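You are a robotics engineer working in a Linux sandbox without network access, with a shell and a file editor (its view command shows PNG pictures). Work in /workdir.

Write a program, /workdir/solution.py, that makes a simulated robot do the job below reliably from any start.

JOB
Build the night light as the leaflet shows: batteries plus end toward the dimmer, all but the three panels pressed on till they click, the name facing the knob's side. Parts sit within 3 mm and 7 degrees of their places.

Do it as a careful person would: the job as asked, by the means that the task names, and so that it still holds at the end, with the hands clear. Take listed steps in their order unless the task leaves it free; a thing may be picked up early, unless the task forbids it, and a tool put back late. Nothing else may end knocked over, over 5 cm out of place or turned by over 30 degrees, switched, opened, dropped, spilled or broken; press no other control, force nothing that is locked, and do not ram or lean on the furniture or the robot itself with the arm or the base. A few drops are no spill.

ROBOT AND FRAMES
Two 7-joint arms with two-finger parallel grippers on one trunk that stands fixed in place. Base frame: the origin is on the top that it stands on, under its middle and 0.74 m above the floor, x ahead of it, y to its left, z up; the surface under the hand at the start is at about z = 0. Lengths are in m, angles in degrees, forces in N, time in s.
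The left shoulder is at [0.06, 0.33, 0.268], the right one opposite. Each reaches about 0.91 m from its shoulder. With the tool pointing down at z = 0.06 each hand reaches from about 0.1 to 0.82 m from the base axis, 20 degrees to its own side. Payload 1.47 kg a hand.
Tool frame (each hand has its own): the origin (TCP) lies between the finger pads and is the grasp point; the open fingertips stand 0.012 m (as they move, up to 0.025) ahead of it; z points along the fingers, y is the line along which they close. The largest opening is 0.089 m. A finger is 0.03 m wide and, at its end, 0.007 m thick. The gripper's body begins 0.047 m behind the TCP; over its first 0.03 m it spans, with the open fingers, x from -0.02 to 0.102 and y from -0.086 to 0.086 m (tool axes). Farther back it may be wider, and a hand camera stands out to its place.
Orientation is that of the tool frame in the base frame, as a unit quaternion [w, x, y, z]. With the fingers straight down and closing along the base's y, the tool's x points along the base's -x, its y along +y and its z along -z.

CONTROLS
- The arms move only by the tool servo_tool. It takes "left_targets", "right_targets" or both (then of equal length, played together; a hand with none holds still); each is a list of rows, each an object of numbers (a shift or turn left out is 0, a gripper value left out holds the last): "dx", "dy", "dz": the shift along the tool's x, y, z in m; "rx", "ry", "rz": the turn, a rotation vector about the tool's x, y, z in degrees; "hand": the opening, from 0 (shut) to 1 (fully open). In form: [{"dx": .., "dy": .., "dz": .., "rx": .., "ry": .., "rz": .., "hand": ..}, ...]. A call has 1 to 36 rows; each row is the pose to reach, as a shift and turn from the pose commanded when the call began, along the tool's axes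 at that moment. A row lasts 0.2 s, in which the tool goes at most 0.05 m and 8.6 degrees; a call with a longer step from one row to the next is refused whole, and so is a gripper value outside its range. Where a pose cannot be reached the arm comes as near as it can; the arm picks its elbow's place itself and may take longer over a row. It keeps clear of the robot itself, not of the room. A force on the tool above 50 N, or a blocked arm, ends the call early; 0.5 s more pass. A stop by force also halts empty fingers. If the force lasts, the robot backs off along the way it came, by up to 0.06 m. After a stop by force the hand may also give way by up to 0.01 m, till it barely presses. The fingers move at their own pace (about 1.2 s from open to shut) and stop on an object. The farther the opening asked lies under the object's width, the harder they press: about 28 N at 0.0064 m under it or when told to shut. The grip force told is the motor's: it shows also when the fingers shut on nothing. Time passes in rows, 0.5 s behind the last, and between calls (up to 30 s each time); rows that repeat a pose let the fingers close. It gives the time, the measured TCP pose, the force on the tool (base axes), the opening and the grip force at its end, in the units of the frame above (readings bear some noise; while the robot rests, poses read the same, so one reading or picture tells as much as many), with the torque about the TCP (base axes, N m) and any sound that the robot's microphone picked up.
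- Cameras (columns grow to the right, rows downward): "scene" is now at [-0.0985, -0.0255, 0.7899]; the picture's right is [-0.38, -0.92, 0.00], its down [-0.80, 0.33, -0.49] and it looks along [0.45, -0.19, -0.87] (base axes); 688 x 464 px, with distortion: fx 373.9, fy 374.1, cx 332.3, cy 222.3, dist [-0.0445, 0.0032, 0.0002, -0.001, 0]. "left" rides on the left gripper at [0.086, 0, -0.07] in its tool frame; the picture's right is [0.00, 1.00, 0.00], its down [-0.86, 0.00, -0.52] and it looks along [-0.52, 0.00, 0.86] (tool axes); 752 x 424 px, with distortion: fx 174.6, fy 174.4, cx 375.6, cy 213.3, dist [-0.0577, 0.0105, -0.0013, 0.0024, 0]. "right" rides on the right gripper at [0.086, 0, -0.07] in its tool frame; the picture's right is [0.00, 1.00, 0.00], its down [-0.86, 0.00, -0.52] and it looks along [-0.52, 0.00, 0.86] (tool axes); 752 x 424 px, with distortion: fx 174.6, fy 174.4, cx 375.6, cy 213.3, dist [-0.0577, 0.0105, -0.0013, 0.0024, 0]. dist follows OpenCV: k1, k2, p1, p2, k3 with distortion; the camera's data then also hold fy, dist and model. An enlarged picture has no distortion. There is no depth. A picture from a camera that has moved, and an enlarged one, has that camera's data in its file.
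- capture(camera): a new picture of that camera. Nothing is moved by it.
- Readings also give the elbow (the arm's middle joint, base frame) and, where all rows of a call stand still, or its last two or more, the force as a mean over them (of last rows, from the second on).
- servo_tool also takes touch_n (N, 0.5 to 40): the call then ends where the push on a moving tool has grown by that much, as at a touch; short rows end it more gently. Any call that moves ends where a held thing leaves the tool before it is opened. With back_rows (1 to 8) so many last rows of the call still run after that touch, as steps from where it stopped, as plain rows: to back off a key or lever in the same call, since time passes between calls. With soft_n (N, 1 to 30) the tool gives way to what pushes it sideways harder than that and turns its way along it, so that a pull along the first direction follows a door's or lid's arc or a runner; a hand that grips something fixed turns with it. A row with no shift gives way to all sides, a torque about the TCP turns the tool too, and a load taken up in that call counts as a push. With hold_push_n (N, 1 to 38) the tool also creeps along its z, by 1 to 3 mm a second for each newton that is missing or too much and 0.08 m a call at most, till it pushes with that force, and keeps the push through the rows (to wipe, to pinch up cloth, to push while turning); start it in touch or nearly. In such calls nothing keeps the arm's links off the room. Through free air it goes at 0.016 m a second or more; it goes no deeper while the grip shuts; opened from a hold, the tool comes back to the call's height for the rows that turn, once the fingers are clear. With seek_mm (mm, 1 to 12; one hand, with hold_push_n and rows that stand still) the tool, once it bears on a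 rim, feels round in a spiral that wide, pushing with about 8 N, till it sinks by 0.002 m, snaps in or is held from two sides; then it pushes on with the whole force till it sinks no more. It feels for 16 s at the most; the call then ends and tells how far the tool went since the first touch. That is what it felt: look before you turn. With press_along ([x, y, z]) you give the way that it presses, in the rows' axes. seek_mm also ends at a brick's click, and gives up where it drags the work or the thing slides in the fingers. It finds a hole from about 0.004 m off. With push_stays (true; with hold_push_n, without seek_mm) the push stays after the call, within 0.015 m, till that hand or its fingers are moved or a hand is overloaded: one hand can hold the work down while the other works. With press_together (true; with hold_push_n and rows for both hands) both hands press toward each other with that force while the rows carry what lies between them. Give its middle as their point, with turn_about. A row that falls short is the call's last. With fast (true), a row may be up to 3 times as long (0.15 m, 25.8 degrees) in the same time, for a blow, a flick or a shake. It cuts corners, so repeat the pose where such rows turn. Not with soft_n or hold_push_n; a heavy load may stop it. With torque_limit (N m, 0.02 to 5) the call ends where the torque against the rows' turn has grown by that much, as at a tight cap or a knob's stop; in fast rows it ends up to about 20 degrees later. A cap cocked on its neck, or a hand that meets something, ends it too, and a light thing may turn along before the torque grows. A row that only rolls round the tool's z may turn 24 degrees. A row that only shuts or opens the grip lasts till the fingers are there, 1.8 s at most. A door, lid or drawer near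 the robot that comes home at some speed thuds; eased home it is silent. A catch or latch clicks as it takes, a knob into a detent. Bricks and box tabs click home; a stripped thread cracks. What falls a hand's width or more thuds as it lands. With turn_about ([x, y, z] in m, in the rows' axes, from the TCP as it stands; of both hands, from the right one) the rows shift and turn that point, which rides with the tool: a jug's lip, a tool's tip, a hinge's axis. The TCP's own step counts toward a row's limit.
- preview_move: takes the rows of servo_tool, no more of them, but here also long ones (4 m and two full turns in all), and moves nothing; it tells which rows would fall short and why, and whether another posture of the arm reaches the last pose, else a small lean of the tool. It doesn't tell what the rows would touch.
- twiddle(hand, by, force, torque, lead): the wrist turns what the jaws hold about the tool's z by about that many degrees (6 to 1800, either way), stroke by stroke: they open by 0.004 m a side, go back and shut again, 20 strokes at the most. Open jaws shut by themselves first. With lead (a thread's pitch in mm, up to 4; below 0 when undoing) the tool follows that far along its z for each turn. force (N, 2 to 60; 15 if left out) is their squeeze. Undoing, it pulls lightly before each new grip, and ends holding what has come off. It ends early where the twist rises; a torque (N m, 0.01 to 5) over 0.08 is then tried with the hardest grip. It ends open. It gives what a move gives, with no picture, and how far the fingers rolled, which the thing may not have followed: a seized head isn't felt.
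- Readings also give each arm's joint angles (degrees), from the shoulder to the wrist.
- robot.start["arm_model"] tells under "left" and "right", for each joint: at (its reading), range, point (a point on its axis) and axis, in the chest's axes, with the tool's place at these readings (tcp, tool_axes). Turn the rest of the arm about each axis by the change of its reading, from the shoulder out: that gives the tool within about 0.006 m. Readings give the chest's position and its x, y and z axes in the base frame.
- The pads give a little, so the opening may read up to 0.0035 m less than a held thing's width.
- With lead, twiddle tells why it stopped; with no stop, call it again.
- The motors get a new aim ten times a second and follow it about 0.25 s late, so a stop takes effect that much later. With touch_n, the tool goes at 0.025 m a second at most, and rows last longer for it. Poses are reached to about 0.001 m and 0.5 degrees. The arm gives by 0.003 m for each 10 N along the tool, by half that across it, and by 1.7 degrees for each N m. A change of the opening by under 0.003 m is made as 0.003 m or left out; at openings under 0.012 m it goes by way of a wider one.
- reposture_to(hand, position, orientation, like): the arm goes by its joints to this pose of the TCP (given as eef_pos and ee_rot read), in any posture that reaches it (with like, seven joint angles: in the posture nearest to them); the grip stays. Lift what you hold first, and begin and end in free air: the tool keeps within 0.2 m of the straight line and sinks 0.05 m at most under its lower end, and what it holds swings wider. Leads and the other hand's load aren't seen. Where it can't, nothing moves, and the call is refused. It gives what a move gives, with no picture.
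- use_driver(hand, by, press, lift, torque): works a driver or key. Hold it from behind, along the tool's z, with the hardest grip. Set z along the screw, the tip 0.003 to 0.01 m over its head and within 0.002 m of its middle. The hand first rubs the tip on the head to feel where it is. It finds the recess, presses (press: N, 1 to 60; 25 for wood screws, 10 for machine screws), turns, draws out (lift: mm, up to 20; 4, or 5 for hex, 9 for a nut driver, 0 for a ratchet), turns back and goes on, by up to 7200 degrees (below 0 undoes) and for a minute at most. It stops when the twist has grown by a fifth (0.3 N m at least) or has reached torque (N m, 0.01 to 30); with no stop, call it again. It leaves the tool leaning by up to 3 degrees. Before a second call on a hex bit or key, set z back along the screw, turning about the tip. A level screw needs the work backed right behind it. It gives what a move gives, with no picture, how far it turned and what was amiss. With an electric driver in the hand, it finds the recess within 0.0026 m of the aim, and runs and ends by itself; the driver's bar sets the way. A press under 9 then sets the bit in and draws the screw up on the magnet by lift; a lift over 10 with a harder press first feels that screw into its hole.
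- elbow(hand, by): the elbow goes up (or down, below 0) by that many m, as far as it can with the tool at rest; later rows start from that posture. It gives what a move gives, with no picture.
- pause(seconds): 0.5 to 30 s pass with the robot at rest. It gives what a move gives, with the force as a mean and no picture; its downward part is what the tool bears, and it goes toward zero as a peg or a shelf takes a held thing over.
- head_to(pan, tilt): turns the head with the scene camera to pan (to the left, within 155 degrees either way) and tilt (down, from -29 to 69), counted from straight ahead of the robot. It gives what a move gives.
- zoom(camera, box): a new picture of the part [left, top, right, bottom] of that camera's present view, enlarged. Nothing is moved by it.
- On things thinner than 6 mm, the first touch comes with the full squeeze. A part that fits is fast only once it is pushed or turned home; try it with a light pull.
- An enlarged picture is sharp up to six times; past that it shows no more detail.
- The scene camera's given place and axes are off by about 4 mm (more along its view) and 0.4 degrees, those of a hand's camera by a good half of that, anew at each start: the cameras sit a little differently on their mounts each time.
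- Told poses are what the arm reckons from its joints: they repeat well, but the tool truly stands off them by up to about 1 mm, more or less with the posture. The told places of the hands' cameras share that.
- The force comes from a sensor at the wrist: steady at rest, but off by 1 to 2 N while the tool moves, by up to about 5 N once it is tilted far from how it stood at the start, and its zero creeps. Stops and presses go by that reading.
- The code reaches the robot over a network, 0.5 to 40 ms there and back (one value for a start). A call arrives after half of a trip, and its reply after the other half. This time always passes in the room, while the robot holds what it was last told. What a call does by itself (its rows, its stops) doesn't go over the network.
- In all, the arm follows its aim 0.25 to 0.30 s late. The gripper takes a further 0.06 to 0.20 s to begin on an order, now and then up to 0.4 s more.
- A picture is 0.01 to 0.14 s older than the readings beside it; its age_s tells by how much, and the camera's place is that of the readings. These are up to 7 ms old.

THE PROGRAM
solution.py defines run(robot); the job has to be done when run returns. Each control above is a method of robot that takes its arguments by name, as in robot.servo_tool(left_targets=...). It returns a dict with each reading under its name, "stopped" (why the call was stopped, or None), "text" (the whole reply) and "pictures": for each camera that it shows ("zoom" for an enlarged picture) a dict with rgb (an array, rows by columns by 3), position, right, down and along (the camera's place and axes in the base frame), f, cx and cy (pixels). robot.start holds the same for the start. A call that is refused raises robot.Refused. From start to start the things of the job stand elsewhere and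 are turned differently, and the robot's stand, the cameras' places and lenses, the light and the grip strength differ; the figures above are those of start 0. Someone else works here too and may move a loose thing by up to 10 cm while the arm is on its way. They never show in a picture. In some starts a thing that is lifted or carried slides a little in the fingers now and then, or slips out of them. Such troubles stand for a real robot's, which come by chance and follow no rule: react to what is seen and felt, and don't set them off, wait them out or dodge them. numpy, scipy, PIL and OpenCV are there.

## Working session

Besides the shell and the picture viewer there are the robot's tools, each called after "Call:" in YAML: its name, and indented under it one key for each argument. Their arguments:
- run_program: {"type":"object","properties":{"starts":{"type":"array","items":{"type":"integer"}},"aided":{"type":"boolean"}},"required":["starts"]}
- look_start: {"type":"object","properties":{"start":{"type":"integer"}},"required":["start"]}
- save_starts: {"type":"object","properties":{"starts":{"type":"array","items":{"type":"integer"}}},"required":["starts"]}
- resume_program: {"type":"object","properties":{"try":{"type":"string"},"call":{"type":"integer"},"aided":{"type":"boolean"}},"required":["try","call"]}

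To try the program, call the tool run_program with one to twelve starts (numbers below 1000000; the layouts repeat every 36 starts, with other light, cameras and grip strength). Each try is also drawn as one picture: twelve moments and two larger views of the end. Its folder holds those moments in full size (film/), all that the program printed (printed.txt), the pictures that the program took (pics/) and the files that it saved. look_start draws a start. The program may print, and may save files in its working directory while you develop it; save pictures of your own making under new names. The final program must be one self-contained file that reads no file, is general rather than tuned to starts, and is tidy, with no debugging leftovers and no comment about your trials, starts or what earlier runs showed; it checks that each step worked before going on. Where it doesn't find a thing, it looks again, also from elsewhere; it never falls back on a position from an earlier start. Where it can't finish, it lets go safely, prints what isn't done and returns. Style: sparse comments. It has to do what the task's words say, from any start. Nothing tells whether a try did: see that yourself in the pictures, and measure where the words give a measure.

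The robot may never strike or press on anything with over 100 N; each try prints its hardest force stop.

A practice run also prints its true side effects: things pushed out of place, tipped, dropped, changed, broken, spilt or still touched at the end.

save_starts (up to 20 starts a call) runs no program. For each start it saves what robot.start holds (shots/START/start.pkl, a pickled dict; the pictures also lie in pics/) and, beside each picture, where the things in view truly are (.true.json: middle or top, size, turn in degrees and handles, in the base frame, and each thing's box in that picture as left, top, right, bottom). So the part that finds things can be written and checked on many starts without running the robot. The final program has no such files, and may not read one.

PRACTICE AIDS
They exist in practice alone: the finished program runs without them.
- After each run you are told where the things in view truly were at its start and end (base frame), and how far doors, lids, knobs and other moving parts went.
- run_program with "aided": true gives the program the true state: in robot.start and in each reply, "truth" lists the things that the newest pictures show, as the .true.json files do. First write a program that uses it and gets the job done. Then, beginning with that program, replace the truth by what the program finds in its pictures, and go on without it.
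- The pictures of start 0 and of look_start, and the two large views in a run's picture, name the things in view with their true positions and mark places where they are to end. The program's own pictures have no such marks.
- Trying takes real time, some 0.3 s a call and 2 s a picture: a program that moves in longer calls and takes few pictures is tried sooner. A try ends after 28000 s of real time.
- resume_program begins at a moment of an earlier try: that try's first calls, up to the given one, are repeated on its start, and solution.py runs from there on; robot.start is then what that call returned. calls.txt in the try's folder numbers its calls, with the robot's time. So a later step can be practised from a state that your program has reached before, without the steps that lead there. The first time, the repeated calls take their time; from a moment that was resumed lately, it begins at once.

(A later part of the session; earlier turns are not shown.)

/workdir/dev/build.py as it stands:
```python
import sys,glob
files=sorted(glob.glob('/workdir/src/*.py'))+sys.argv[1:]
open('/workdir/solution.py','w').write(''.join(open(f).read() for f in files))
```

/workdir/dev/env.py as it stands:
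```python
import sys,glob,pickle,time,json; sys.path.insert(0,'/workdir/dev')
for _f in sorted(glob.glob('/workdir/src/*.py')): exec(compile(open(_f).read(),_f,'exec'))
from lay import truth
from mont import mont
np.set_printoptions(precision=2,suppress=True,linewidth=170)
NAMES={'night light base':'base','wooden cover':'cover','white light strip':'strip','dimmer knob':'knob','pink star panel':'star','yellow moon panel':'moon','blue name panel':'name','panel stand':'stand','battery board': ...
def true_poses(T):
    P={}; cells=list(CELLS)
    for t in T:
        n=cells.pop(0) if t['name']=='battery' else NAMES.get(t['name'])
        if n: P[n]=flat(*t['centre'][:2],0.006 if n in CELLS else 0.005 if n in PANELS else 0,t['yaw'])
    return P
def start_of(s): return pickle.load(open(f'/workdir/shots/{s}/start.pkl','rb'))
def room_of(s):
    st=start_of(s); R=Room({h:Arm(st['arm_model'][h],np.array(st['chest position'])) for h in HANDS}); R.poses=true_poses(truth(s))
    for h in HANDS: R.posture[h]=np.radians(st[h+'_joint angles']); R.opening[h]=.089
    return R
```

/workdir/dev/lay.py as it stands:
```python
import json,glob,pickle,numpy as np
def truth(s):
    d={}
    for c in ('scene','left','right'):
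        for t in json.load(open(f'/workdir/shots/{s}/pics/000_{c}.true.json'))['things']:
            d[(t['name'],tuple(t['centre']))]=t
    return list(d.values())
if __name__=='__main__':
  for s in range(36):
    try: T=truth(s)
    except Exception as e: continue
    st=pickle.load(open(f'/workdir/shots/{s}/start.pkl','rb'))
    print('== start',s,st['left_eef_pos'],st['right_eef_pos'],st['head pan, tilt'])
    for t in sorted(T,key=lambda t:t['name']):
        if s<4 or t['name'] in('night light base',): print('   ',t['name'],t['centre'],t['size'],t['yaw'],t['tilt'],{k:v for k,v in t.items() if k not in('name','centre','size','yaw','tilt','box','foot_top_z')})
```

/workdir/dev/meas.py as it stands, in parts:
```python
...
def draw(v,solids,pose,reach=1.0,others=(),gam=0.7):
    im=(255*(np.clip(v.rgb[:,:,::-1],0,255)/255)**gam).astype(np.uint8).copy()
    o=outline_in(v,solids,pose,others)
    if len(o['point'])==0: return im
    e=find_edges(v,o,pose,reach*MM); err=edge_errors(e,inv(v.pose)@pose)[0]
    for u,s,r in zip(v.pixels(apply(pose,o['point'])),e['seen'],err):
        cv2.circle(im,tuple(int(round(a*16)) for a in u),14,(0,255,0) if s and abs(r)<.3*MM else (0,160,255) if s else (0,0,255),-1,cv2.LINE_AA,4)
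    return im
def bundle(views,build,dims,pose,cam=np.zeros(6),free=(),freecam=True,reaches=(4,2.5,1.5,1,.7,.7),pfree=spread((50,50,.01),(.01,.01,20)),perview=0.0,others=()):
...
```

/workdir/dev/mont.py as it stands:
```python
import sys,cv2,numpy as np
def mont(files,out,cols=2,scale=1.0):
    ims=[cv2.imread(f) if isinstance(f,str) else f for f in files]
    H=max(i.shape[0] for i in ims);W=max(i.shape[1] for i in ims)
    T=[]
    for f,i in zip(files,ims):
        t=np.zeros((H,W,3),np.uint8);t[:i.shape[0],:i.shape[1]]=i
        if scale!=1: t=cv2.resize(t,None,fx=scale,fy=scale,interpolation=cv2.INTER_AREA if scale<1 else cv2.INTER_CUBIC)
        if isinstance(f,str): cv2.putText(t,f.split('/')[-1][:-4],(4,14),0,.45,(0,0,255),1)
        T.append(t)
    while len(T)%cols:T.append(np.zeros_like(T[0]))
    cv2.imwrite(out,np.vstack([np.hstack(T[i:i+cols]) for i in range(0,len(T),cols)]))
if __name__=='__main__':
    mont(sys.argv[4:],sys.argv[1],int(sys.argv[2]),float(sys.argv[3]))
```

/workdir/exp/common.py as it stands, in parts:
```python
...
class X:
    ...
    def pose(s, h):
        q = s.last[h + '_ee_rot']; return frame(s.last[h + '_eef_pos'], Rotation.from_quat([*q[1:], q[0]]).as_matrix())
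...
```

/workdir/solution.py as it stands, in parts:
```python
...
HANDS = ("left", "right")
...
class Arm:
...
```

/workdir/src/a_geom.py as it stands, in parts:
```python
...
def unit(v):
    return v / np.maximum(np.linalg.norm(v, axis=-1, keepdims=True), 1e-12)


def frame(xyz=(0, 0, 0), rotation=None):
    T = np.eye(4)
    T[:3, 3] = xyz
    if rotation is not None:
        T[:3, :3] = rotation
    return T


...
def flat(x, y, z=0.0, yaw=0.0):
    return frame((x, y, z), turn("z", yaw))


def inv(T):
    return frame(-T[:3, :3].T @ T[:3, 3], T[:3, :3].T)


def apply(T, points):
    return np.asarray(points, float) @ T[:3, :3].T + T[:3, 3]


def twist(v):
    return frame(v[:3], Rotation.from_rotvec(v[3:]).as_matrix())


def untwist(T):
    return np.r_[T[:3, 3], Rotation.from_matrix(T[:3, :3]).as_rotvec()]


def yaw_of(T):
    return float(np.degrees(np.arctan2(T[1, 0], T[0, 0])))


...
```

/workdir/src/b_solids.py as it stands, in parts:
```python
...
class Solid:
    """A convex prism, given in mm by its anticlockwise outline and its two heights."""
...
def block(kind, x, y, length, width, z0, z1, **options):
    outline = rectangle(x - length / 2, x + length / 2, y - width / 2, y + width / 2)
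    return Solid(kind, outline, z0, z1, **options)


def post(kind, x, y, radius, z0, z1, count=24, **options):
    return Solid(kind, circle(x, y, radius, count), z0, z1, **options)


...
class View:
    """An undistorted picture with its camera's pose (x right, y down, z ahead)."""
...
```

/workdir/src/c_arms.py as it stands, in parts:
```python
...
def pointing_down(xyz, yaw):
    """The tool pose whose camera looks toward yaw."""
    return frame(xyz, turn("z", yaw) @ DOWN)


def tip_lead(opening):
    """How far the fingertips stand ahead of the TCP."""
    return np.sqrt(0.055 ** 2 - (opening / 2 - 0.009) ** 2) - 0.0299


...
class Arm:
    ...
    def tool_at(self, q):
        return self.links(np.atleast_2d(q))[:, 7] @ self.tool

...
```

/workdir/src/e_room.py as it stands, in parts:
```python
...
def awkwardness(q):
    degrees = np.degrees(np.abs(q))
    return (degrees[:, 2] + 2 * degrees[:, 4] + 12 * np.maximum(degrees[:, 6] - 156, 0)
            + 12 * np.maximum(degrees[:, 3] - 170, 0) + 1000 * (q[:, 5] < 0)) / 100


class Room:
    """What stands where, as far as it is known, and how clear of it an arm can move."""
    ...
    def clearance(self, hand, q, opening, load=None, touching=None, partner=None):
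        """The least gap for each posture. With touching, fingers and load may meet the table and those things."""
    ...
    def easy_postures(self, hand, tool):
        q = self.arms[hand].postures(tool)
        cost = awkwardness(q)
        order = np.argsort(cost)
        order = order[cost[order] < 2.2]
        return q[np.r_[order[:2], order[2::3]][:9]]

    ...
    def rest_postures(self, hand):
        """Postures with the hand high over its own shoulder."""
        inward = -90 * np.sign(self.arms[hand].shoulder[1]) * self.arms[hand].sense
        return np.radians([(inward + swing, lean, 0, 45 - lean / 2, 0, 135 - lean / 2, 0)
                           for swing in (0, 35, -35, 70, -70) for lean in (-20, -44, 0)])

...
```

```bash
cd /workdir; python3 - <<'E'
import pickle,numpy as np
st=pickle.load(open('shots/9/start.pkl','rb'))
for c,p in st['pictures'].items(): print(c,{k:v for k,v in p.items() if k!='rgb'})
print([k for k in st])
import sys; sys.path.insert(0,'dev')
for s in range(0,36,5):
    st=pickle.load(open(f'shots/{s}/start.pkl','rb')); p=st['pictures']['scene']; print(s,p['position'],p['f'],p['cx'],p['cy'],p['rgb'].shape,st['head pan, tilt'],st['chest position'],st['arm_model']['left']['point'][1])
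E
cat > src/f_body.py <<'E'


# ---------------------------------------------------------------- moving and taking pictures

ROW_KEYS = ("dx", "dy", "dz", "rx", "ry", "rz")
FULL_OPENING = 0.089
UP = np.array([0.0, 0.0, 1.0])


class Trouble(Exception):
    """A step did not go as it should."""


def camera_pose(picture):
    axes = np.c_[picture["right"], picture["down"], picture["along"]]
    return frame(picture["position"], Rotation.from_matrix(axes).as_matrix())


class Body:
    """The robot's controls. Every reading is passed on to the room."""

    def __init__(self, robot):
        start = robot.start
        self.robot = robot
        self.room = Room({hand: Arm(start["arm_model"][hand], np.array(start["chest position"])) for hand in HANDS})
        self.tool, self.force, self.clicks, self.at_rest = {}, {}, 0, True
        self.read(start)

    def read(self, reply):
        for hand in HANDS:
            w, *xyz = reply[f"{hand}_ee_rot"]
            self.tool[hand] = frame(reply[f"{hand}_eef_pos"], Rotation.from_quat([*xyz, w]).as_matrix())
            self.force[hand] = np.array(reply[f"{hand}_ft_force"])
            self.room.posture[hand] = np.radians(reply[f"{hand}_joint angles"])
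            self.room.opening[hand] = reply[f"{hand}_opening"]
        heard = str(reply.get("heard", ""))
        self.clicks += "snap" in heard or "click" in heard

    def call(self, control, **arguments):
        try:
            reply = getattr(self.robot, control)(**arguments)
        except self.robot.Refused as refusal:
            raise Trouble(f"{control} was refused: {refusal}") from None
        if "left_eef_pos" in reply:
            self.read(reply)
            self.at_rest = control == "pause"
        return reply

    def shift(self, hand, change, step=0.03, touch=None):
        """Moves the tool straight by change, given in its own frame. True if a touch ended the move."""
        total = untwist(change)
        total[3:] = np.degrees(total[3:])
        count = int(max(np.linalg.norm(total[:3]) / step, np.linalg.norm(total[3:]) / 7) + 1)
        if count > 36:
            half = twist(untwist(change) / 2)
            return self.shift(hand, half, step, touch) or self.shift(hand, inv(half) @ change, step, touch)
        rows = [dict(zip(ROW_KEYS, map(float, total * (i + 1) / count))) for i in range(count)]
        reply = self.call("servo_tool", **{f"{hand}_targets": rows}, **({"touch_n": touch} if touch else {}))
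        if "out of reach" in reply["text"]:
            raise Trouble(f"the {hand} hand fell short")
        if reply["stopped"] and not (touch and "touch" in reply["stopped"]):
            raise Trouble(reply["stopped"])
        return bool(reply["stopped"])

    def slide(self, hand, target, step=0.03, touch=None):
        return self.shift(hand, inv(self.tool[hand]) @ target, step, touch)

    def nudge(self, hand, offset, step=0.03, touch=None):
        return self.shift(hand, frame(offset @ self.tool[hand][:3, :3]), step, touch)

    def grip(self, hand, opening):
        row = {"hand": float(min(opening / FULL_OPENING, 1.0))}
        self.call("servo_tool", **{f"{hand}_targets": [row]})
        return self.room.opening[hand]

    def travel(self, hand, goal):
        """Takes the arm to a posture by a free way."""
        way = self.room.way(hand, goal)
        if way is None:
            raise Trouble(f"the {hand} arm has no free way")
        for node in way:
            start = self.room.posture[hand]
            for q in np.linspace(start, node, int(np.abs(node - start)[:6].max() / 1.0) + 2)[1:]:
                tool = self.room.arms[hand].tool_at(q)[0]
                x, y, z, w = Rotation.from_matrix(tool[:3, :3]).as_quat().tolist()
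                reply = self.call("reposture_to", hand=hand, position=tool[:3, 3].tolist(),
                                  orientation=[w, x, y, z], like=np.degrees(q).tolist())
                if reply["stopped"]:
                    raise Trouble(reply["stopped"])
                if np.abs(self.room.posture[hand] - q).max() > 0.6:
                    raise Trouble(f"the {hand} arm took another posture")

    def zoom(self, camera, box):
        if not self.at_rest:
            self.call("pause", seconds=0.5)
        return self.call("zoom", camera=camera, box=[int(round(edge)) for edge in box])["pictures"]["zoom"]
E
cat > exp/dbg.py <<'E'


import pickle
np.set_printoptions(precision=2, suppress=True, linewidth=170)
NAMES={'night light base':'base','wooden cover':'cover','white light strip':'strip','dimmer knob':'knob','pink star panel':'star','yellow moon panel':'moon','blue name panel':'name','panel stand':'stand','battery board':'board','leaflet':'leaflet'}
def true_poses(T):
    P={}; cells=list(CELLS)
    for t in T:
        n=cells.pop(0) if t['name']=='battery' else NAMES.get(t['name'])
        if n: P[n]=flat(*t['centre'][:2],0.006 if n in CELLS else 0.005 if n in PANELS else 0,t['yaw'])
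    return P
def show(b, h, tag=''):
    print(tag, h[0], b.tool[h][:3, 3] * 1e3, round(yaw_of(b.tool[h]), 2), 'F', b.force[h], 'op', b.room.opening[h], 'clicks', b.clicks, flush=True)
def keep(b, name, pic, h):
    pic = dict(pic, tool=b.tool.get(h), opening=b.room.opening.get(h), hand=h, posture=dict(b.room.posture), openings=dict(b.room.opening))
    pickle.dump(pic, open(name + '.pkl', 'wb')); cv2.imwrite(name + '.png', pic['rgb'][:, :, ::-1])
def box_of(b, h, P):
    d = apply(inv(b.tool[h]), P) - [.086, 0, -.07]; z = d @ [-.517, 0, .856]; u = np.c_[d[:, 1], d @ [-.856, 0, -.517]] / z[:, None]
    r = (u * u).sum(1, keepdims=True); u = u * (1 - .0577 * r + .0105 * r * r) * 174.6 + [375.6, 213.3]
    return np.clip([*(u.min(0) - 8), *(u.max(0) + 8)], 0, [752, 424, 752, 424])
E
cat > exp/c1.py <<'E'
def run(robot):
    b = Body(robot); R = b.room
    R.poses = true_poses(robot.start['truth']); print(list(R.poses))
    pickle.dump(robot.start, open('start.pkl', 'wb'))
    for h in HANDS:
        Q = R.rest_postures(h); c = R.clearance(h, Q, .089); b.travel(h, Q[np.argmax(np.minimum(c, .04))])
    r = b.call('head_to', pan=0, tilt=66)
    r = b.call('capture', camera='scene'); keep(b, 's', r['pictures']['scene'], 'scene'); R.poses.update(true_poses(r['truth']))
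    for i, (u, v) in enumerate(itertools.product((0, 224, 448), (40, 190))):
        keep(b, f's{i}', b.zoom('scene', [u, v, u + 240, v + 162]), 'scene')
    for h in HANDS:
        r = b.call('capture', camera=h); keep(b, f'rest_{h}', r['pictures'][h], h); R.poses.update(true_poses(r['truth']))
    pickle.dump(R.poses, open('truth.pkl', 'wb'))
    B = R.poses['base']; corners = apply(B, [(x, y, z) for x in (-.098, .098) for y in (-.029, .029) for z in (0, .03)])
    for h in HANDS:
        n = 0; rest = R.posture[h]
        for yaw, y, z in ((0, 0, .1), (0, .06, .09), (90, 0, .09), (90, 0, .16), (180, 0, .1), (180, -.06, .09), (270, 0, .09), (270, 0, .16), (0, 0, .17), (180, 0, .17)):
            T = B @ pointing_down((0, y, z), yaw); Q = R.easy_postures(h, T)
            if not len(Q): continue
            c = R.clearance(h, Q, .089); i = np.argmax(np.minimum(c, .03) - .004 * awkwardness(Q))
            if c[i] < .015: continue
            try: b.travel(h, Q[i])
            except Trouble as e: print(e); continue
            if n == 0:
                for w in (.02, .05, .089):
                    b.grip(h, w); keep(b, f'f_{h}_{int(w * 1e3)}', b.zoom(h, [376 - 70 - w * 1100, 220, 376 + 70 + w * 1100, 350]), h)
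            keep(b, f'b_{h}_{n}', b.zoom(h, box_of(b, h, corners)), h); n += 1
            if n == 6: keep(b, f'f_{h}_again', b.zoom(h, [208, 220, 544, 350]), h)
        b.travel(h, rest)
E
python3 dev/build.py exp/dbg.py exp/c1.py
```

```text
scene {'position': array([-0.099 , -0.0068,  0.785 ]), 'right': array([-0.1112, -0.9938,  0.    ]), 'down': array([-0.9   ,  0.1007, -0.4241]), 'along': array([ 0.4214, -0.0472, -0.9056]), 'f': 358.7, 'cx': 332.3, 'cy': 222.3, 'fy': 358.9, 'dist': array([-0.0445,  0.0032,  0.0002, -0.001 ,  0.    ]), 'model': 'radial', 'age_s': 0.019}
right {'position': array([ 0.3006, -0.2545,  0.3784]), 'right': array([ 4.e-04,  1.e+00, -4.e-04]), 'down': array([ 8.559e-01, -3.000e-04,  5.172e-01]), 'along': array([ 5.172e-01, -6.000e-04, -8.559e-01]), 'f': 174.6, 'cx': 375.6, 'cy': 213.3, 'fy': 174.4, 'dist': array([-0.0577,  0.0105, -0.0013,  0.0024,  0.    ]), 'model': 'radial', 'age_s': 0.016}
left {'position': array([0.3613, 0.1222, 0.3407]), 'right': array([-2.9e-03,  1.0e+00,  5.0e-04]), 'down': array([0.8559, 0.0023, 0.5172]), 'along': array([ 0.5172,  0.002 , -0.8559]), 'f': 174.6, 'cx': 375.6, 'cy': 213.3, 'fy': 174.4, 'dist': array([-0.0577,  0.0105, -0.0013,  0.0024,  0.    ]), 'model': 'radial', 'age_s': 0.04}
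['stopped', 'text', 'time', 'left_eef_pos', 'left_ee_rot', 'left_ft_force', 'left_moment', 'left_opening', 'left_grip_force', 'left_joint angles', 'left_elbow', 'right_eef_pos', 'right_ee_rot', 'right_ft_force', 'right_moment', 'right_opening', 'right_grip_force', 'right_joint angles', 'right_elbow', 'chest position', 'chest axes', 'head pan, tilt', 'pictures', 'arm_model']
0 [-0.0985 -0.0255  0.7899] 373.9 332.3 222.3 (464, 688, 3) [-22.6, 60.5] [0.0, 0.0001, 0.2679] [0.06, 0.33, 0.0]
5 [-0.0982 -0.0011  0.7853] 397.2 332.3 222.3 (464, 688, 3) [-1.0, 64.6] [0.0, 0.0001, 0.2679] [0.06, 0.33, 0.0]
10 [-0.1083 -0.0512  0.7965] 340.4 332.3 222.3 (464, 688, 3) [-44.8, 55.1] [0.0, 0.0, 0.2681] [0.06, 0.33, 0.0]
15 [-0.0953 -0.0184  0.7867] 314.4 332.3 222.3 (464, 688, 3) [-15.9, 61.2] [-0.0, -0.0001, 0.2679] [0.06, 0.33, 0.0]
20 [-0.0989 -0.029   0.7906] 360.8 332.3 222.3 (464, 688, 3) [-25.4, 59.7] [0.0, 0.0002, 0.2678] [0.06, 0.33, 0.0]
25 [-0.1013  0.0153  0.7843] 340.9 332.3 222.3 (464, 688, 3) [14.7, 65.5] [0.0001, 0.0001, 0.2679] [0.06, 0.33, 0.0]
30 [-0.0975 -0.0099  0.7867] 357.3 332.3 222.3 (464, 688, 3) [-8.9, 63.4] [0.0002, 0.0, 0.268] [0.06, 0.33, 0.0]
35 [-0.0971 -0.0178  0.7886] 332.4 332.3 222.3 (464, 688, 3) [-15.8, 61.7] [0.0, 0.0001, 0.268] [0.06, 0.33, 0.0]
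```

Call:
run_program:
  starts: [5,8,14]
  aided: true

```text
start 5: the program ran to its end; ended at 119 s after 112 calls; force stops 0; side effects: none; picture: runs/014_start5/film.png
truly, at the start (base frame, m): night light base middle [0.348, 0.013, 0.026], turned 145.0 degrees; yellow moon panel middle [0.389, -0.204, 0.046], turned -90.0 degrees; blue name panel middle [0.389, -0.299, 0.06], turned -90.0 degrees; pink star panel middle [0.39, -0.129, 0.046], turned -90.0 degrees; battery middle [0.112, 0.132, 0.013], turned -84.0 degrees; battery middle [0.161, 0.137, 0.013], turned -84.0 degrees; white light strip middle [0.362, 0.196, 0.007], turned 156.0 degrees; wooden cover middle [0.144, -0.121, 0.018], turned -93.0 degrees; dimmer knob middle [0.137, 0.054, 0.009], turned 80.0 degrees; panel stand middle [0.389, -0.224, 0.009], turned -90.0 degrees; leaflet middle [0.58, -0.024, 0.133], turned -93.0 degrees; battery board middle [0.135, 0.134, 0.005], turned -84.0 degrees
truly, at the end (base frame, m): night light base middle [0.348, 0.013, 0.026], turned 145.0 degrees; yellow moon panel middle [0.389, -0.204, 0.046], turned -90.0 degrees; blue name panel middle [0.389, -0.299, 0.06], turned -90.0 degrees; pink star panel middle [0.39, -0.129, 0.046], turned -90.0 degrees; battery middle [0.112, 0.132, 0.013], turned -84.0 degrees; battery middle [0.161, 0.137, 0.013], turned -84.0 degrees; white light strip middle [0.362, 0.196, 0.007], turned 156.0 degrees; wooden cover middle [0.144, -0.121, 0.018], turned -93.0 degrees; dimmer knob middle [0.137, 0.054, 0.009], turned 80.0 degrees
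['base', 'moon', 'name', 'star', 'first battery', 'second battery', 'strip', 'cover', 'knob', 'stand', 'leaflet', 'board']

start 8: the program ran to its end; ended at 112 s after 104 calls; force stops 0; side effects: none; picture: runs/014_start8/film.png
truly, at the start (base frame, m): night light base middle [0.369, -0.09, 0.026], turned 11.0 degrees; yellow moon panel middle [0.428, -0.327, 0.046], turned -90.0 degrees; blue name panel middle [0.428, -0.422, 0.06], turned -90.0 degrees; pink star panel middle [0.429, -0.252, 0.046], turned -90.0 degrees; battery middle [0.153, 0.082, 0.013], turned -89.0 degrees; battery middle [0.203, 0.083, 0.013], turned -89.0 degrees; white light strip middle [0.382, 0.062, 0.007], turned 139.0 degrees; wooden cover middle [0.13, -0.143, 0.018], turned -44.0 degrees; dimmer knob middle [0.292, 0.199, 0.009], turned 26.0 degrees; panel stand middle [0.428, -0.347, 0.009], turned -90.0 degrees; leaflet middle [0.626, -0.107, 0.133], turned -95.0 degrees; battery board middle [0.177, 0.082, 0.005], turned -89.0 degrees; pillar candle middle [0.65, -0.65, 0.055], turned -83.0 degrees
truly, at the end (base frame, m): night light base middle [0.369, -0.09, 0.026], turned 11.0 degrees; yellow moon panel middle [0.428, -0.327, 0.046], turned -90.0 degrees; blue name panel middle [0.428, -0.422, 0.06], turned -90.0 degrees; pink star panel middle [0.429, -0.252, 0.046], turned -90.0 degrees; battery middle [0.153, 0.082, 0.013], turned -89.0 degrees; battery middle [0.203, 0.083, 0.013], turned -89.0 degrees; white light strip middle [0.382, 0.062, 0.007], turned 139.0 degrees; wooden cover middle [0.13, -0.143, 0.018], turned -44.0 degrees; dimmer knob middle [0.292, 0.199, 0.009], turned 26.0 degrees
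['base', 'moon', 'name', 'star', 'first battery', 'second battery', 'strip', 'cover', 'knob', 'stand', 'leaflet', 'board']

start 14: the program ran to its end; ended at 100 s after 94 calls; force stops 0; side effects: none; picture: runs/014_start14/film.png
truly, at the start (base frame, m): night light base middle [0.314, -0.037, 0.026], turned -4.0 degrees; yellow moon panel middle [0.341, -0.204, 0.046], turned -81.0 degrees; blue name panel middle [0.356, -0.298, 0.06], turned -81.0 degrees; pink star panel middle [0.33, -0.13, 0.046], turned -81.0 degrees; battery middle [0.083, 0.165, 0.013], turned -74.0 degrees; battery middle [0.131, 0.179, 0.013], turned -74.0 degrees; white light strip middle [0.226, 0.338, 0.007], turned -72.0 degrees; wooden cover middle [0.079, -0.124, 0.018], turned 14.0 degrees; dimmer knob middle [0.339, 0.154, 0.009], turned -143.0 degrees; leaflet middle [0.539, 0.034, 0.133], turned -93.0 degrees; panel stand middle [0.344, -0.224, 0.009], turned -81.0 degrees; battery board middle [0.106, 0.171, 0.005], turned -74.0 degrees
truly, at the end (base frame, m): night light base middle [0.314, -0.037, 0.026], turned -4.0 degrees; yellow moon panel middle [0.341, -0.204, 0.046], turned -81.0 degrees; blue name panel middle [0.356, -0.298, 0.06], turned -81.0 degrees; pink star panel middle [0.33, -0.13, 0.046], turned -81.0 degrees; battery middle [0.083, 0.165, 0.013], turned -74.0 degrees; battery middle [0.131, 0.179, 0.013], turned -74.0 degrees; white light strip middle [0.226, 0.338, 0.007], turned -72.0 degrees; wooden cover middle [0.079, -0.124, 0.018], turned 14.0 degrees; dimmer knob middle [0.339, 0.154, 0.009], turned -143.0 degrees
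['base', 'moon', 'name', 'star', 'first battery', 'second battery', 'strip', 'cover', 'knob', 'leaflet', 'stand', 'board']
the left arm took another posture
the left arm took another posture
the left arm took another posture
```

```bash
cd /workdir; R=runs/014_start5; python3 - <<'E'
import cv2,glob
for f in sorted(glob.glob('runs/014_start5/*.png')): print(f.split('/')[-1],cv2.imread(f).shape[:2],end='; ')
E
python3 dev/mont.py pics/m.png 3 0.85 runs/014_start{5,8,14}/s.png runs/014_start5/rest_*.png runs/014_start8/rest_left.png $R/f_left_{20,50,89}.png; grep -n reposture runs/014_start14/calls.txt | cut -c1-250 | head -30
```

```text
b_left_0.png (421, 752); b_left_1.png (421, 752); b_left_2.png (421, 752); b_left_3.png (421, 752); b_left_4.png (421, 752); b_left_5.png (421, 752); b_left_6.png (421, 752); b_left_7.png (421, 752); b_left_8.png (421, 752); b_left_9.png (421, 752); b_right_0.png (421, 752); b_right_1.png (421, 752); b_right_2.png (421, 752); b_right_3.png (421, 752); b_right_4.png (421, 752); b_right_5.png (421, 752); b_right_6.png (421, 752); b_right_7.png (421, 752); b_right_8.png (421, 752); b_right_9.png (421, 752); f_left_20.png (421, 752); f_left_50.png (421, 752); f_left_89.png (421, 752); f_left_again.png (421, 752); f_right_20.png (421, 752); f_right_50.png (421, 752); f_right_89.png (421, 752); f_right_again.png (421, 752); film.png (1000, 1280); rest_left.png (424, 752); rest_right.png (424, 752); s.png (464, 688); s0.png (459, 688); s1.png (459, 688); s2.png (459, 688); s3.png (459, 688); s4.png (459, 688); s5.png (459, 688); 1:1 2.2 s reposture_to
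2:2 4.3 s reposture_to
3:3 6.5 s reposture_to
4:4 8.6 s reposture_to
16:16 13.2 s reposture_to
17:17 15.2 s reposture_to
18:18 16.3 s reposture_to
29:29 25.1 s reposture_to
32:32 27.1 s reposture_to
33:33 29.8 s reposture_to
36:36 32.6 s reposture_to
39:39 35.4 s reposture_to
40:40 37.3 s reposture_to
41:41 39.8 s reposture_to
42:42 40.8 s reposture_to
45:45 43.7 s reposture_to
49:49 47.4 s reposture_to
50:50 48.9 s reposture_to
51:51 50.7 s reposture_to
52:52 52.4 s reposture_to
53:53 54.0 s reposture_to
54:54 55.9 s reposture_to
55:55 57.9 s reposture_to
66:66 66.7 s reposture_to
69:69 72.0 s reposture_to
70:70 74.5 s reposture_to
73:73 76.6 s reposture_to
76:76 80.2 s reposture_to
79:79 82.3 s reposture_to
80:80 84.8 s reposture_to
```

View /workdir/pics/m.png

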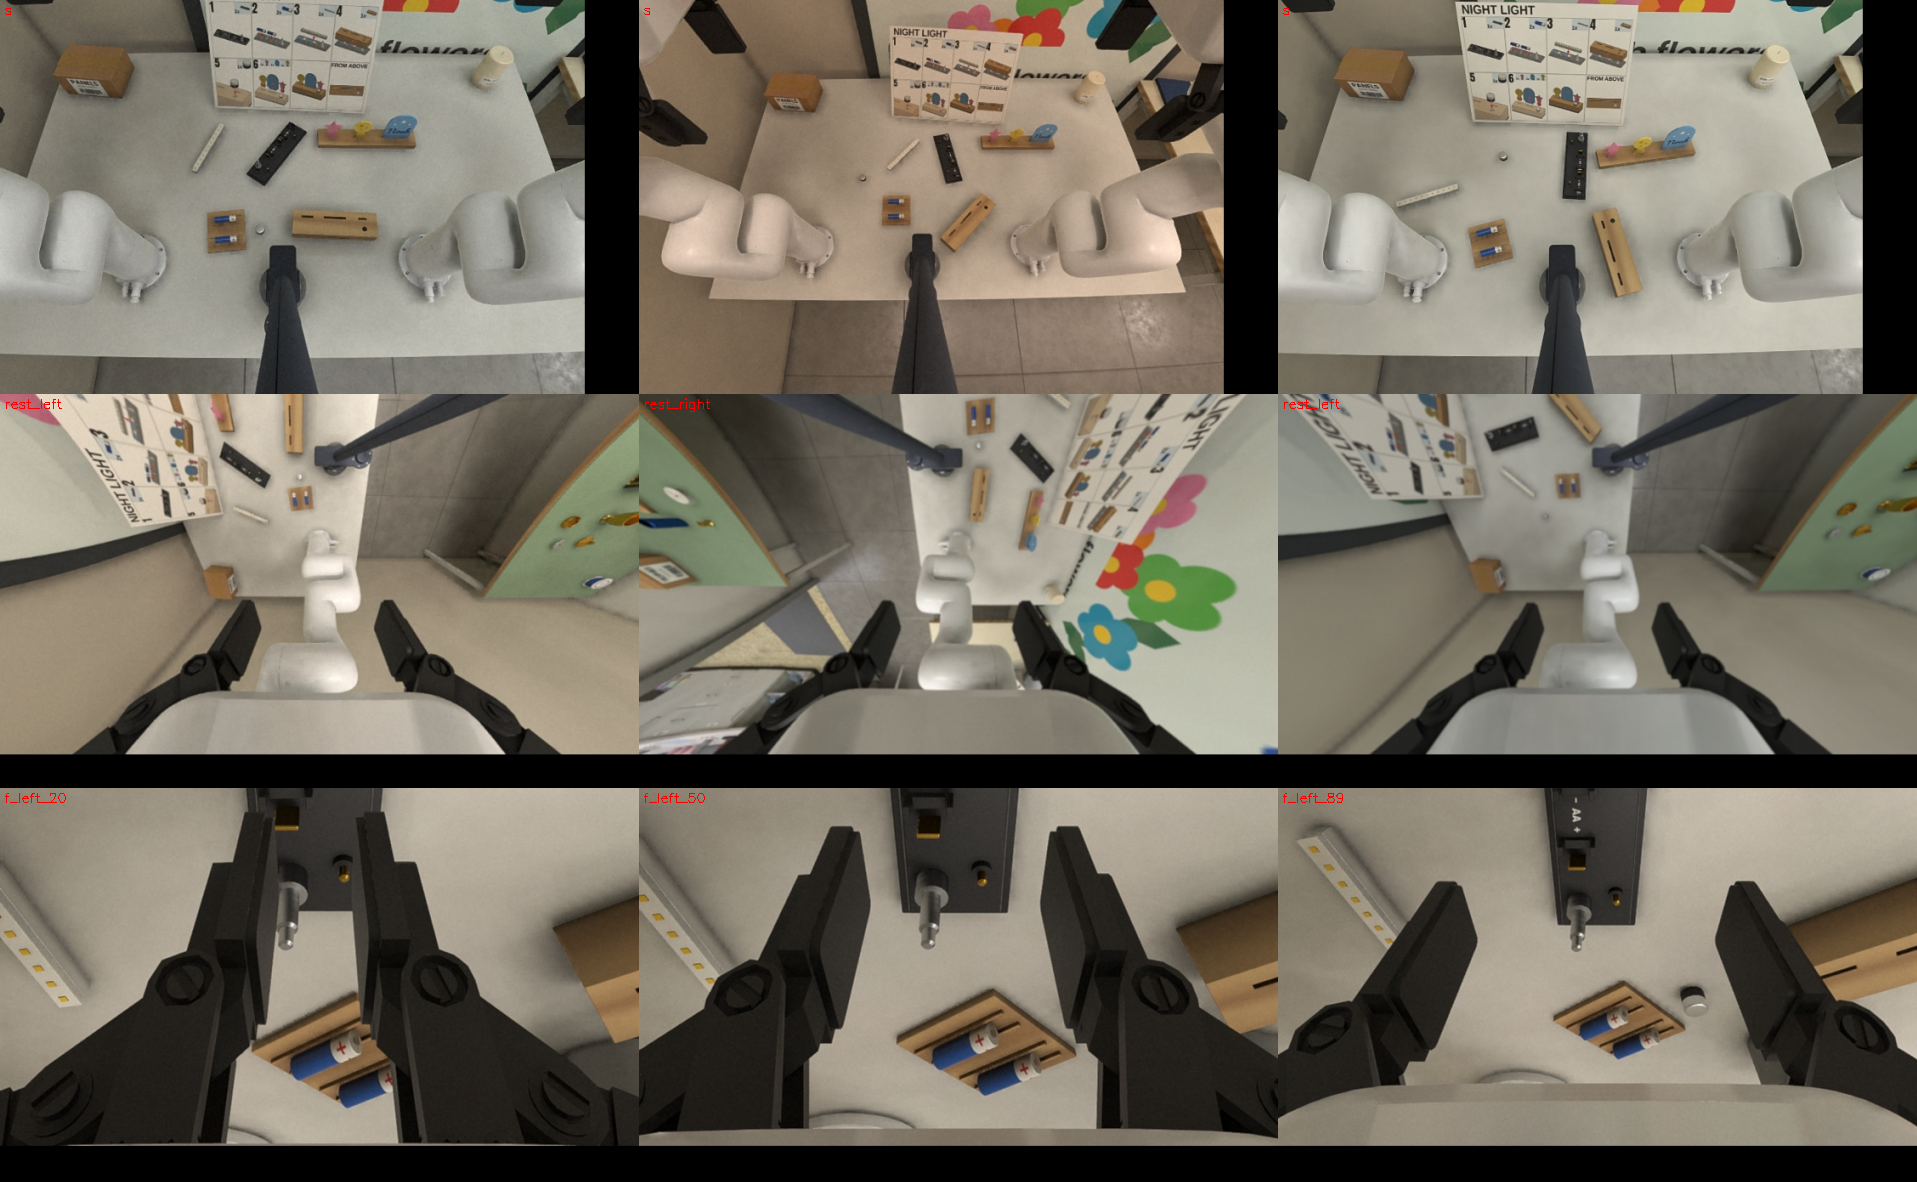

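```bash
cd /workdir/dev; cat > cal.py <<'E'
from env import *
import meas
from meas import bundle,draw,wire
import os
NOM=frame((.086,0,-.070),np.c_[[0,1,0],unit(np.array([-.8559,0,-.5172])),unit(np.array([-.5172,0,.8559]))])
def LV(f):
    p=pickle.load(open(f,'rb')); v=View(p['rgb'].astype(np.float32),p['tool']@NOM if p['tool'] is not None else camera_pose(p),p['f'],(p['cx'],p['cy'])); v.told=v.pose.copy(); v.p=p; v.name=os.path.basename(f)
    return v
def fingers_hide(v):
    w=v.p['opening']*1e3; Ld=tip_lead(w/1e3)*1e3
    return [([Solid('hand',[(-17,s*(w/2-1.5)),(17,s*(w/2-1.5)),(17,s*(w/2+12)),(-17,s*(w/2+12))][::s],Ld-45,Ld+1.5,edges=False) for s in(1,-1)]+[block('hand',0,0,50,190,-100,-38,edges=False)]+[block('hand',0,s*(w/2+25),36,50,Ld-80,Ld-25,edges=False) for s in(1,-1)],v.p['tool'])]
def base_build(d):
    S=[block('black',0,0,d['L'],d['W'],d['z0'],d['z1'],pitch=3),block('black',0,0,186,48,d['z1'],d['zp'],edges=False)]
    for x in(-60,60): S+=[post('black',x,13,4.5,10,16,12,edges=False),post('skip',x,13,2.3,16,22.5,12,edges=False)]
    for x in (d['c0'],d['c1']):
        S+=[block('steel',x-d['dc'],d['cy'],1.6,9.6,d['zc']-.3,d['zc'],pitch=1.5),block('brass',x+d['dc'],d['cy'],1.6,9.6,d['zc']-.3,d['zc'],pitch=1.5),
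            block('print',x-d['dp'],d['cy'],d['ml'],d['pw'],d['zp'],d['zp']+.05,pitch=1),block('print',x+d['dp'],d['cy'],d['pl'],d['pw'],d['zp'],d['zp']+.05,pitch=1),block('print',x+d['dp'],d['cy'],d['pw'],d['pl'],d['zp'],d['zp']+.05,pitch=1)]
        S+=[block('black',x+dx,-11+dy,6,3,10,25,edges=False) for dx in(-17.5,17.5) for dy in(-8.9,8.9)]
        S+=[block('skip',x+dx,-11,1.7,9.7,10,d['zc']-.3,edges=False) for dx in(-27.7,27.7)]
    return S+[post('black',68,-11,7.9,10,d['zd']-.3,edges=False),post('steel',d['dx'],d['dy'],d['dr'],d['zd']-.3,d['zd']),post('skip',68,-11,4.6,d['zd'],43.5,12,edges=False),post('skip',68,-11,3.1,43.5,52,12,edges=False)]
D0=dict(L=196,W=58,z0=2.5,z1=7,zp=13,c0=-60.2,c1=1.8,dc=27.7,cy=-11,zc=26.3,dp=9.53,ml=3,pl=3.3,pw=.9,zd=24.8,dx=68,dy=-11,dr=8)
if __name__=='__main__':
  ims=[]
  for s in (5,8,14):
    B=pickle.load(open(f'../runs/014_start{s}/truth.pkl','rb'))['base']
    for h in HANDS:
        V=[LV(f) for f in sorted(glob.glob(f'../runs/014_start{s}/b_{h}_*.pkl'))]
        for v in V: v.hiders=fingers_hide(v)
        print('==',s,h,len(V),'truth',B[:3,3]*1e3,yaw_of(B))
        free=['z0','z1','zp','zc','zd','c0','c1','dc','cy','dx','dy','dr']
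        P,cam,d=bundle(V,base_build,D0,B,free=free,perview=.2,reaches=(5,3,2,1.2,.8,.8))
        if s==5 and h=='left': ims=[draw(v,base_build(d),P) for v in V[:9]]
  cv2.imwrite('../pics/m.png',np.vstack([np.hstack(ims[i:i+3]) for i in(0,3,6)]))
E
python3 cal.py
```

```text
== 5 left 10 truth [348.  13.   0.] 145.0
pose [348.09  13.69   0.  ] 141.27 cam [6.83 3.39 2.81] [-0.02 -1.84  3.12]
rms [[0.11 0.11 0.11 0.07 0.11 0.13 0.07 0.05 0.15 0.11]
 [0.99 0.63 0.9  0.74 1.   0.51 1.   0.99 1.   1.  ]]
pv [[-0.17  0.18 -0.22  0.01  0.08 -0.11  0.3   0.09 -0.19  0.03]
 [ 0.13 -0.52 -0.28  0.19  0.19  0.64 -0.24  0.01  0.24 -0.37]
 [-0.03  0.14 -0.07 -0.02 -0.09 -0.1  -0.06  0.2   0.02  0.  ]]
{'z0': (4.78, 1.23), 'z1': (9.18, 1.23), 'zp': (15.24, 1.23), 'zc': (28.92, 1.23), 'zd': (27.28, 1.23), 'c0': (-60.33, 0.06), 'c1': (1.74, 0.05), 'dc': (27.78, 0.05), 'cy': (-10.94, 0.04), 'dx': (67.97, 0.07), 'dy': (-10.99, 0.06), 'dr': (8.09, 0.04)}
== 5 right 10 truth [348.  13.   0.] 145.0
pose [348.58  12.85   0.  ] 144.88 cam [1.42 2.32 1.88] [ 0.16  0.11 -0.05]
rms [[0.13 0.15 0.1  0.07 0.13 0.11 0.08 0.07 0.13 0.13]
 [0.97 0.97 0.89 0.73 0.99 0.69 0.98 0.98 1.   0.99]]
pv [[-0.   -0.14  0.12 -0.08  0.04  0.05 -0.05 -0.01  0.01  0.07]
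 [ 0.06 -0.13  0.05  0.22  0.06  0.11 -0.    0.01 -0.03 -0.37]
 [ 0.25  0.25 -0.18 -0.1   0.17 -0.03 -0.3  -0.11 -0.04  0.08]]
{'z0': (3.7, 1.23), 'z1': (7.9, 1.23), 'zp': (14.09, 1.23), 'zc': (28.01, 1.23), 'zd': (26.02, 1.23), 'c0': (-60.29, 0.06), 'c1': (1.79, 0.05), 'dc': (27.78, 0.05), 'cy': (-10.95, 0.04), 'dx': (68.01, 0.06), 'dy': (-11.0, 0.05), 'dr': (8.13, 0.03)}
== 8 left 10 truth [369. -90.   0.] 10.999999999999998
pose [369.53 -90.4    0.  ] 11.1 cam [ 0.15 -0.73 -0.43] [-0.03 -0.02  0.36]
rms [[0.15 0.14 0.08 0.07 0.13 0.13 0.11 0.09 0.16 0.13]
 [0.98 0.91 1.   1.   0.98 0.98 0.97 1.   1.   0.99]]
pv [[ 0.19 -0.04  0.06 -0.05  0.01  0.07 -0.14 -0.18  0.12 -0.04]
 [-0.13  0.21 -0.18 -0.06 -0.06 -0.02  0.01 -0.03  0.21  0.04]
 [ 0.11  0.18 -0.08 -0.09  0.08  0.17 -0.21 -0.11  0.05 -0.1 ]]
{'z0': (2.4, 1.23), 'z1': (6.56, 1.23), 'zp': (12.95, 1.23), 'zc': (27.03, 1.23), 'zd': (24.79, 1.23), 'c0': (-60.16, 0.05), 'c1': (1.96, 0.05), 'dc': (27.72, 0.04), 'cy': (-10.97, 0.04), 'dx': (67.99, 0.07), 'dy': (-11.03, 0.05), 'dr': (8.16, 0.04)}
== 8 right 10 truth [369. -90.   0.] 10.999999999999998
pose [369.1  -90.01   0.  ] 11.2 cam [0.64 0.74 0.11] [-0.16 -0.21 -0.13]
rms [[0.11 0.15 0.08 0.06 0.11 0.12 0.11 0.06 0.1  0.09]
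 [1.   0.93 1.   1.   1.   1.   0.8  1.   1.   1.  ]]
pv [[-0.03 -0.07 -0.01  0.1   0.29  0.04 -0.41  0.08 -0.09  0.11]
 [-0.13  0.36  0.04  0.19  0.08 -0.2  -0.06 -0.34  0.08  0.  ]
 [ 0.07  0.04 -0.16  0.08 -0.01 -0.01 -0.1   0.05  0.07 -0.02]]
{'z0': (2.38, 1.23), 'z1': (6.7, 1.22), 'zp': (12.84, 1.22), 'zc': (26.54, 1.23), 'zd': (24.83, 1.23), 'c0': (-60.12, 0.05), 'c1': (1.93, 0.05), 'dc': (27.71, 0.04), 'cy': (-10.93, 0.03), 'dx': (67.98, 0.07), 'dy': (-11.02, 0.05), 'dr': (8.07, 0.03)}
== 14 left 6 truth [314. -37.   0.] -4.0
pose [313.99 -37.3   -0.  ] -4.01 cam [ 2.16 -0.86 -1.58] [0.2  0.06 0.08]
rms [[0.09 0.15 0.07 0.09 0.08 0.07]
 [1.   0.92 1.   1.   1.   0.99]]
pv [[ 0.12 -0.01 -0.21  0.25 -0.1  -0.05]
 [ 0.08  0.12 -0.06 -0.1   0.17 -0.21]
 [ 0.03  0.04 -0.17  0.06  0.01  0.02]]
{'z0': (-0.09, 1.23), 'z1': (4.52, 1.23), 'zp': (10.58, 1.23), 'zc': (24.12, 1.23), 'zd': (22.42, 1.23), 'c0': (-60.13, 0.06), 'c1': (1.97, 0.06), 'dc': (27.73, 0.05), 'cy': (-10.93, 0.04), 'dx': (68.06, 0.1), 'dy': (-11.01, 0.07), 'dr': (8.02, 0.05)}
== 14 right 9 truth [314. -37.   0.] -4.0
pose [313.12 -36.82  -0.  ] -4.39 cam [-0.41  1.34 -1.27] [ 0.07 -0.04 -0.  ]
rms [[0.1  0.15 0.06 0.06 0.1  0.08 0.09 0.11 0.09]
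 [1.   0.88 1.   1.   1.   1.   1.   1.   1.  ]]
pv [[ 0.04  0.04 -0.01 -0.08  0.05 -0.05 -0.26  0.04  0.23]
 [-0.06  0.52  0.13 -0.01 -0.02  0.18 -0.21 -0.4  -0.14]
 [ 0.08 -0.03 -0.04  0.07  0.02 -0.1   0.03  0.02 -0.05]]
{'z0': (1.81, 1.23), 'z1': (6.31, 1.22), 'zp': (12.45, 1.22), 'zc': (26.08, 1.23), 'zd': (24.26, 1.23), 'c0': (-60.09, 0.05), 'c1': (2.01, 0.05), 'dc': (27.71, 0.04), 'cy': (-10.97, 0.04), 'dx': (68.05, 0.07), 'dy': (-11.07, 0.06), 'dr': (8.05, 0.04)}
```

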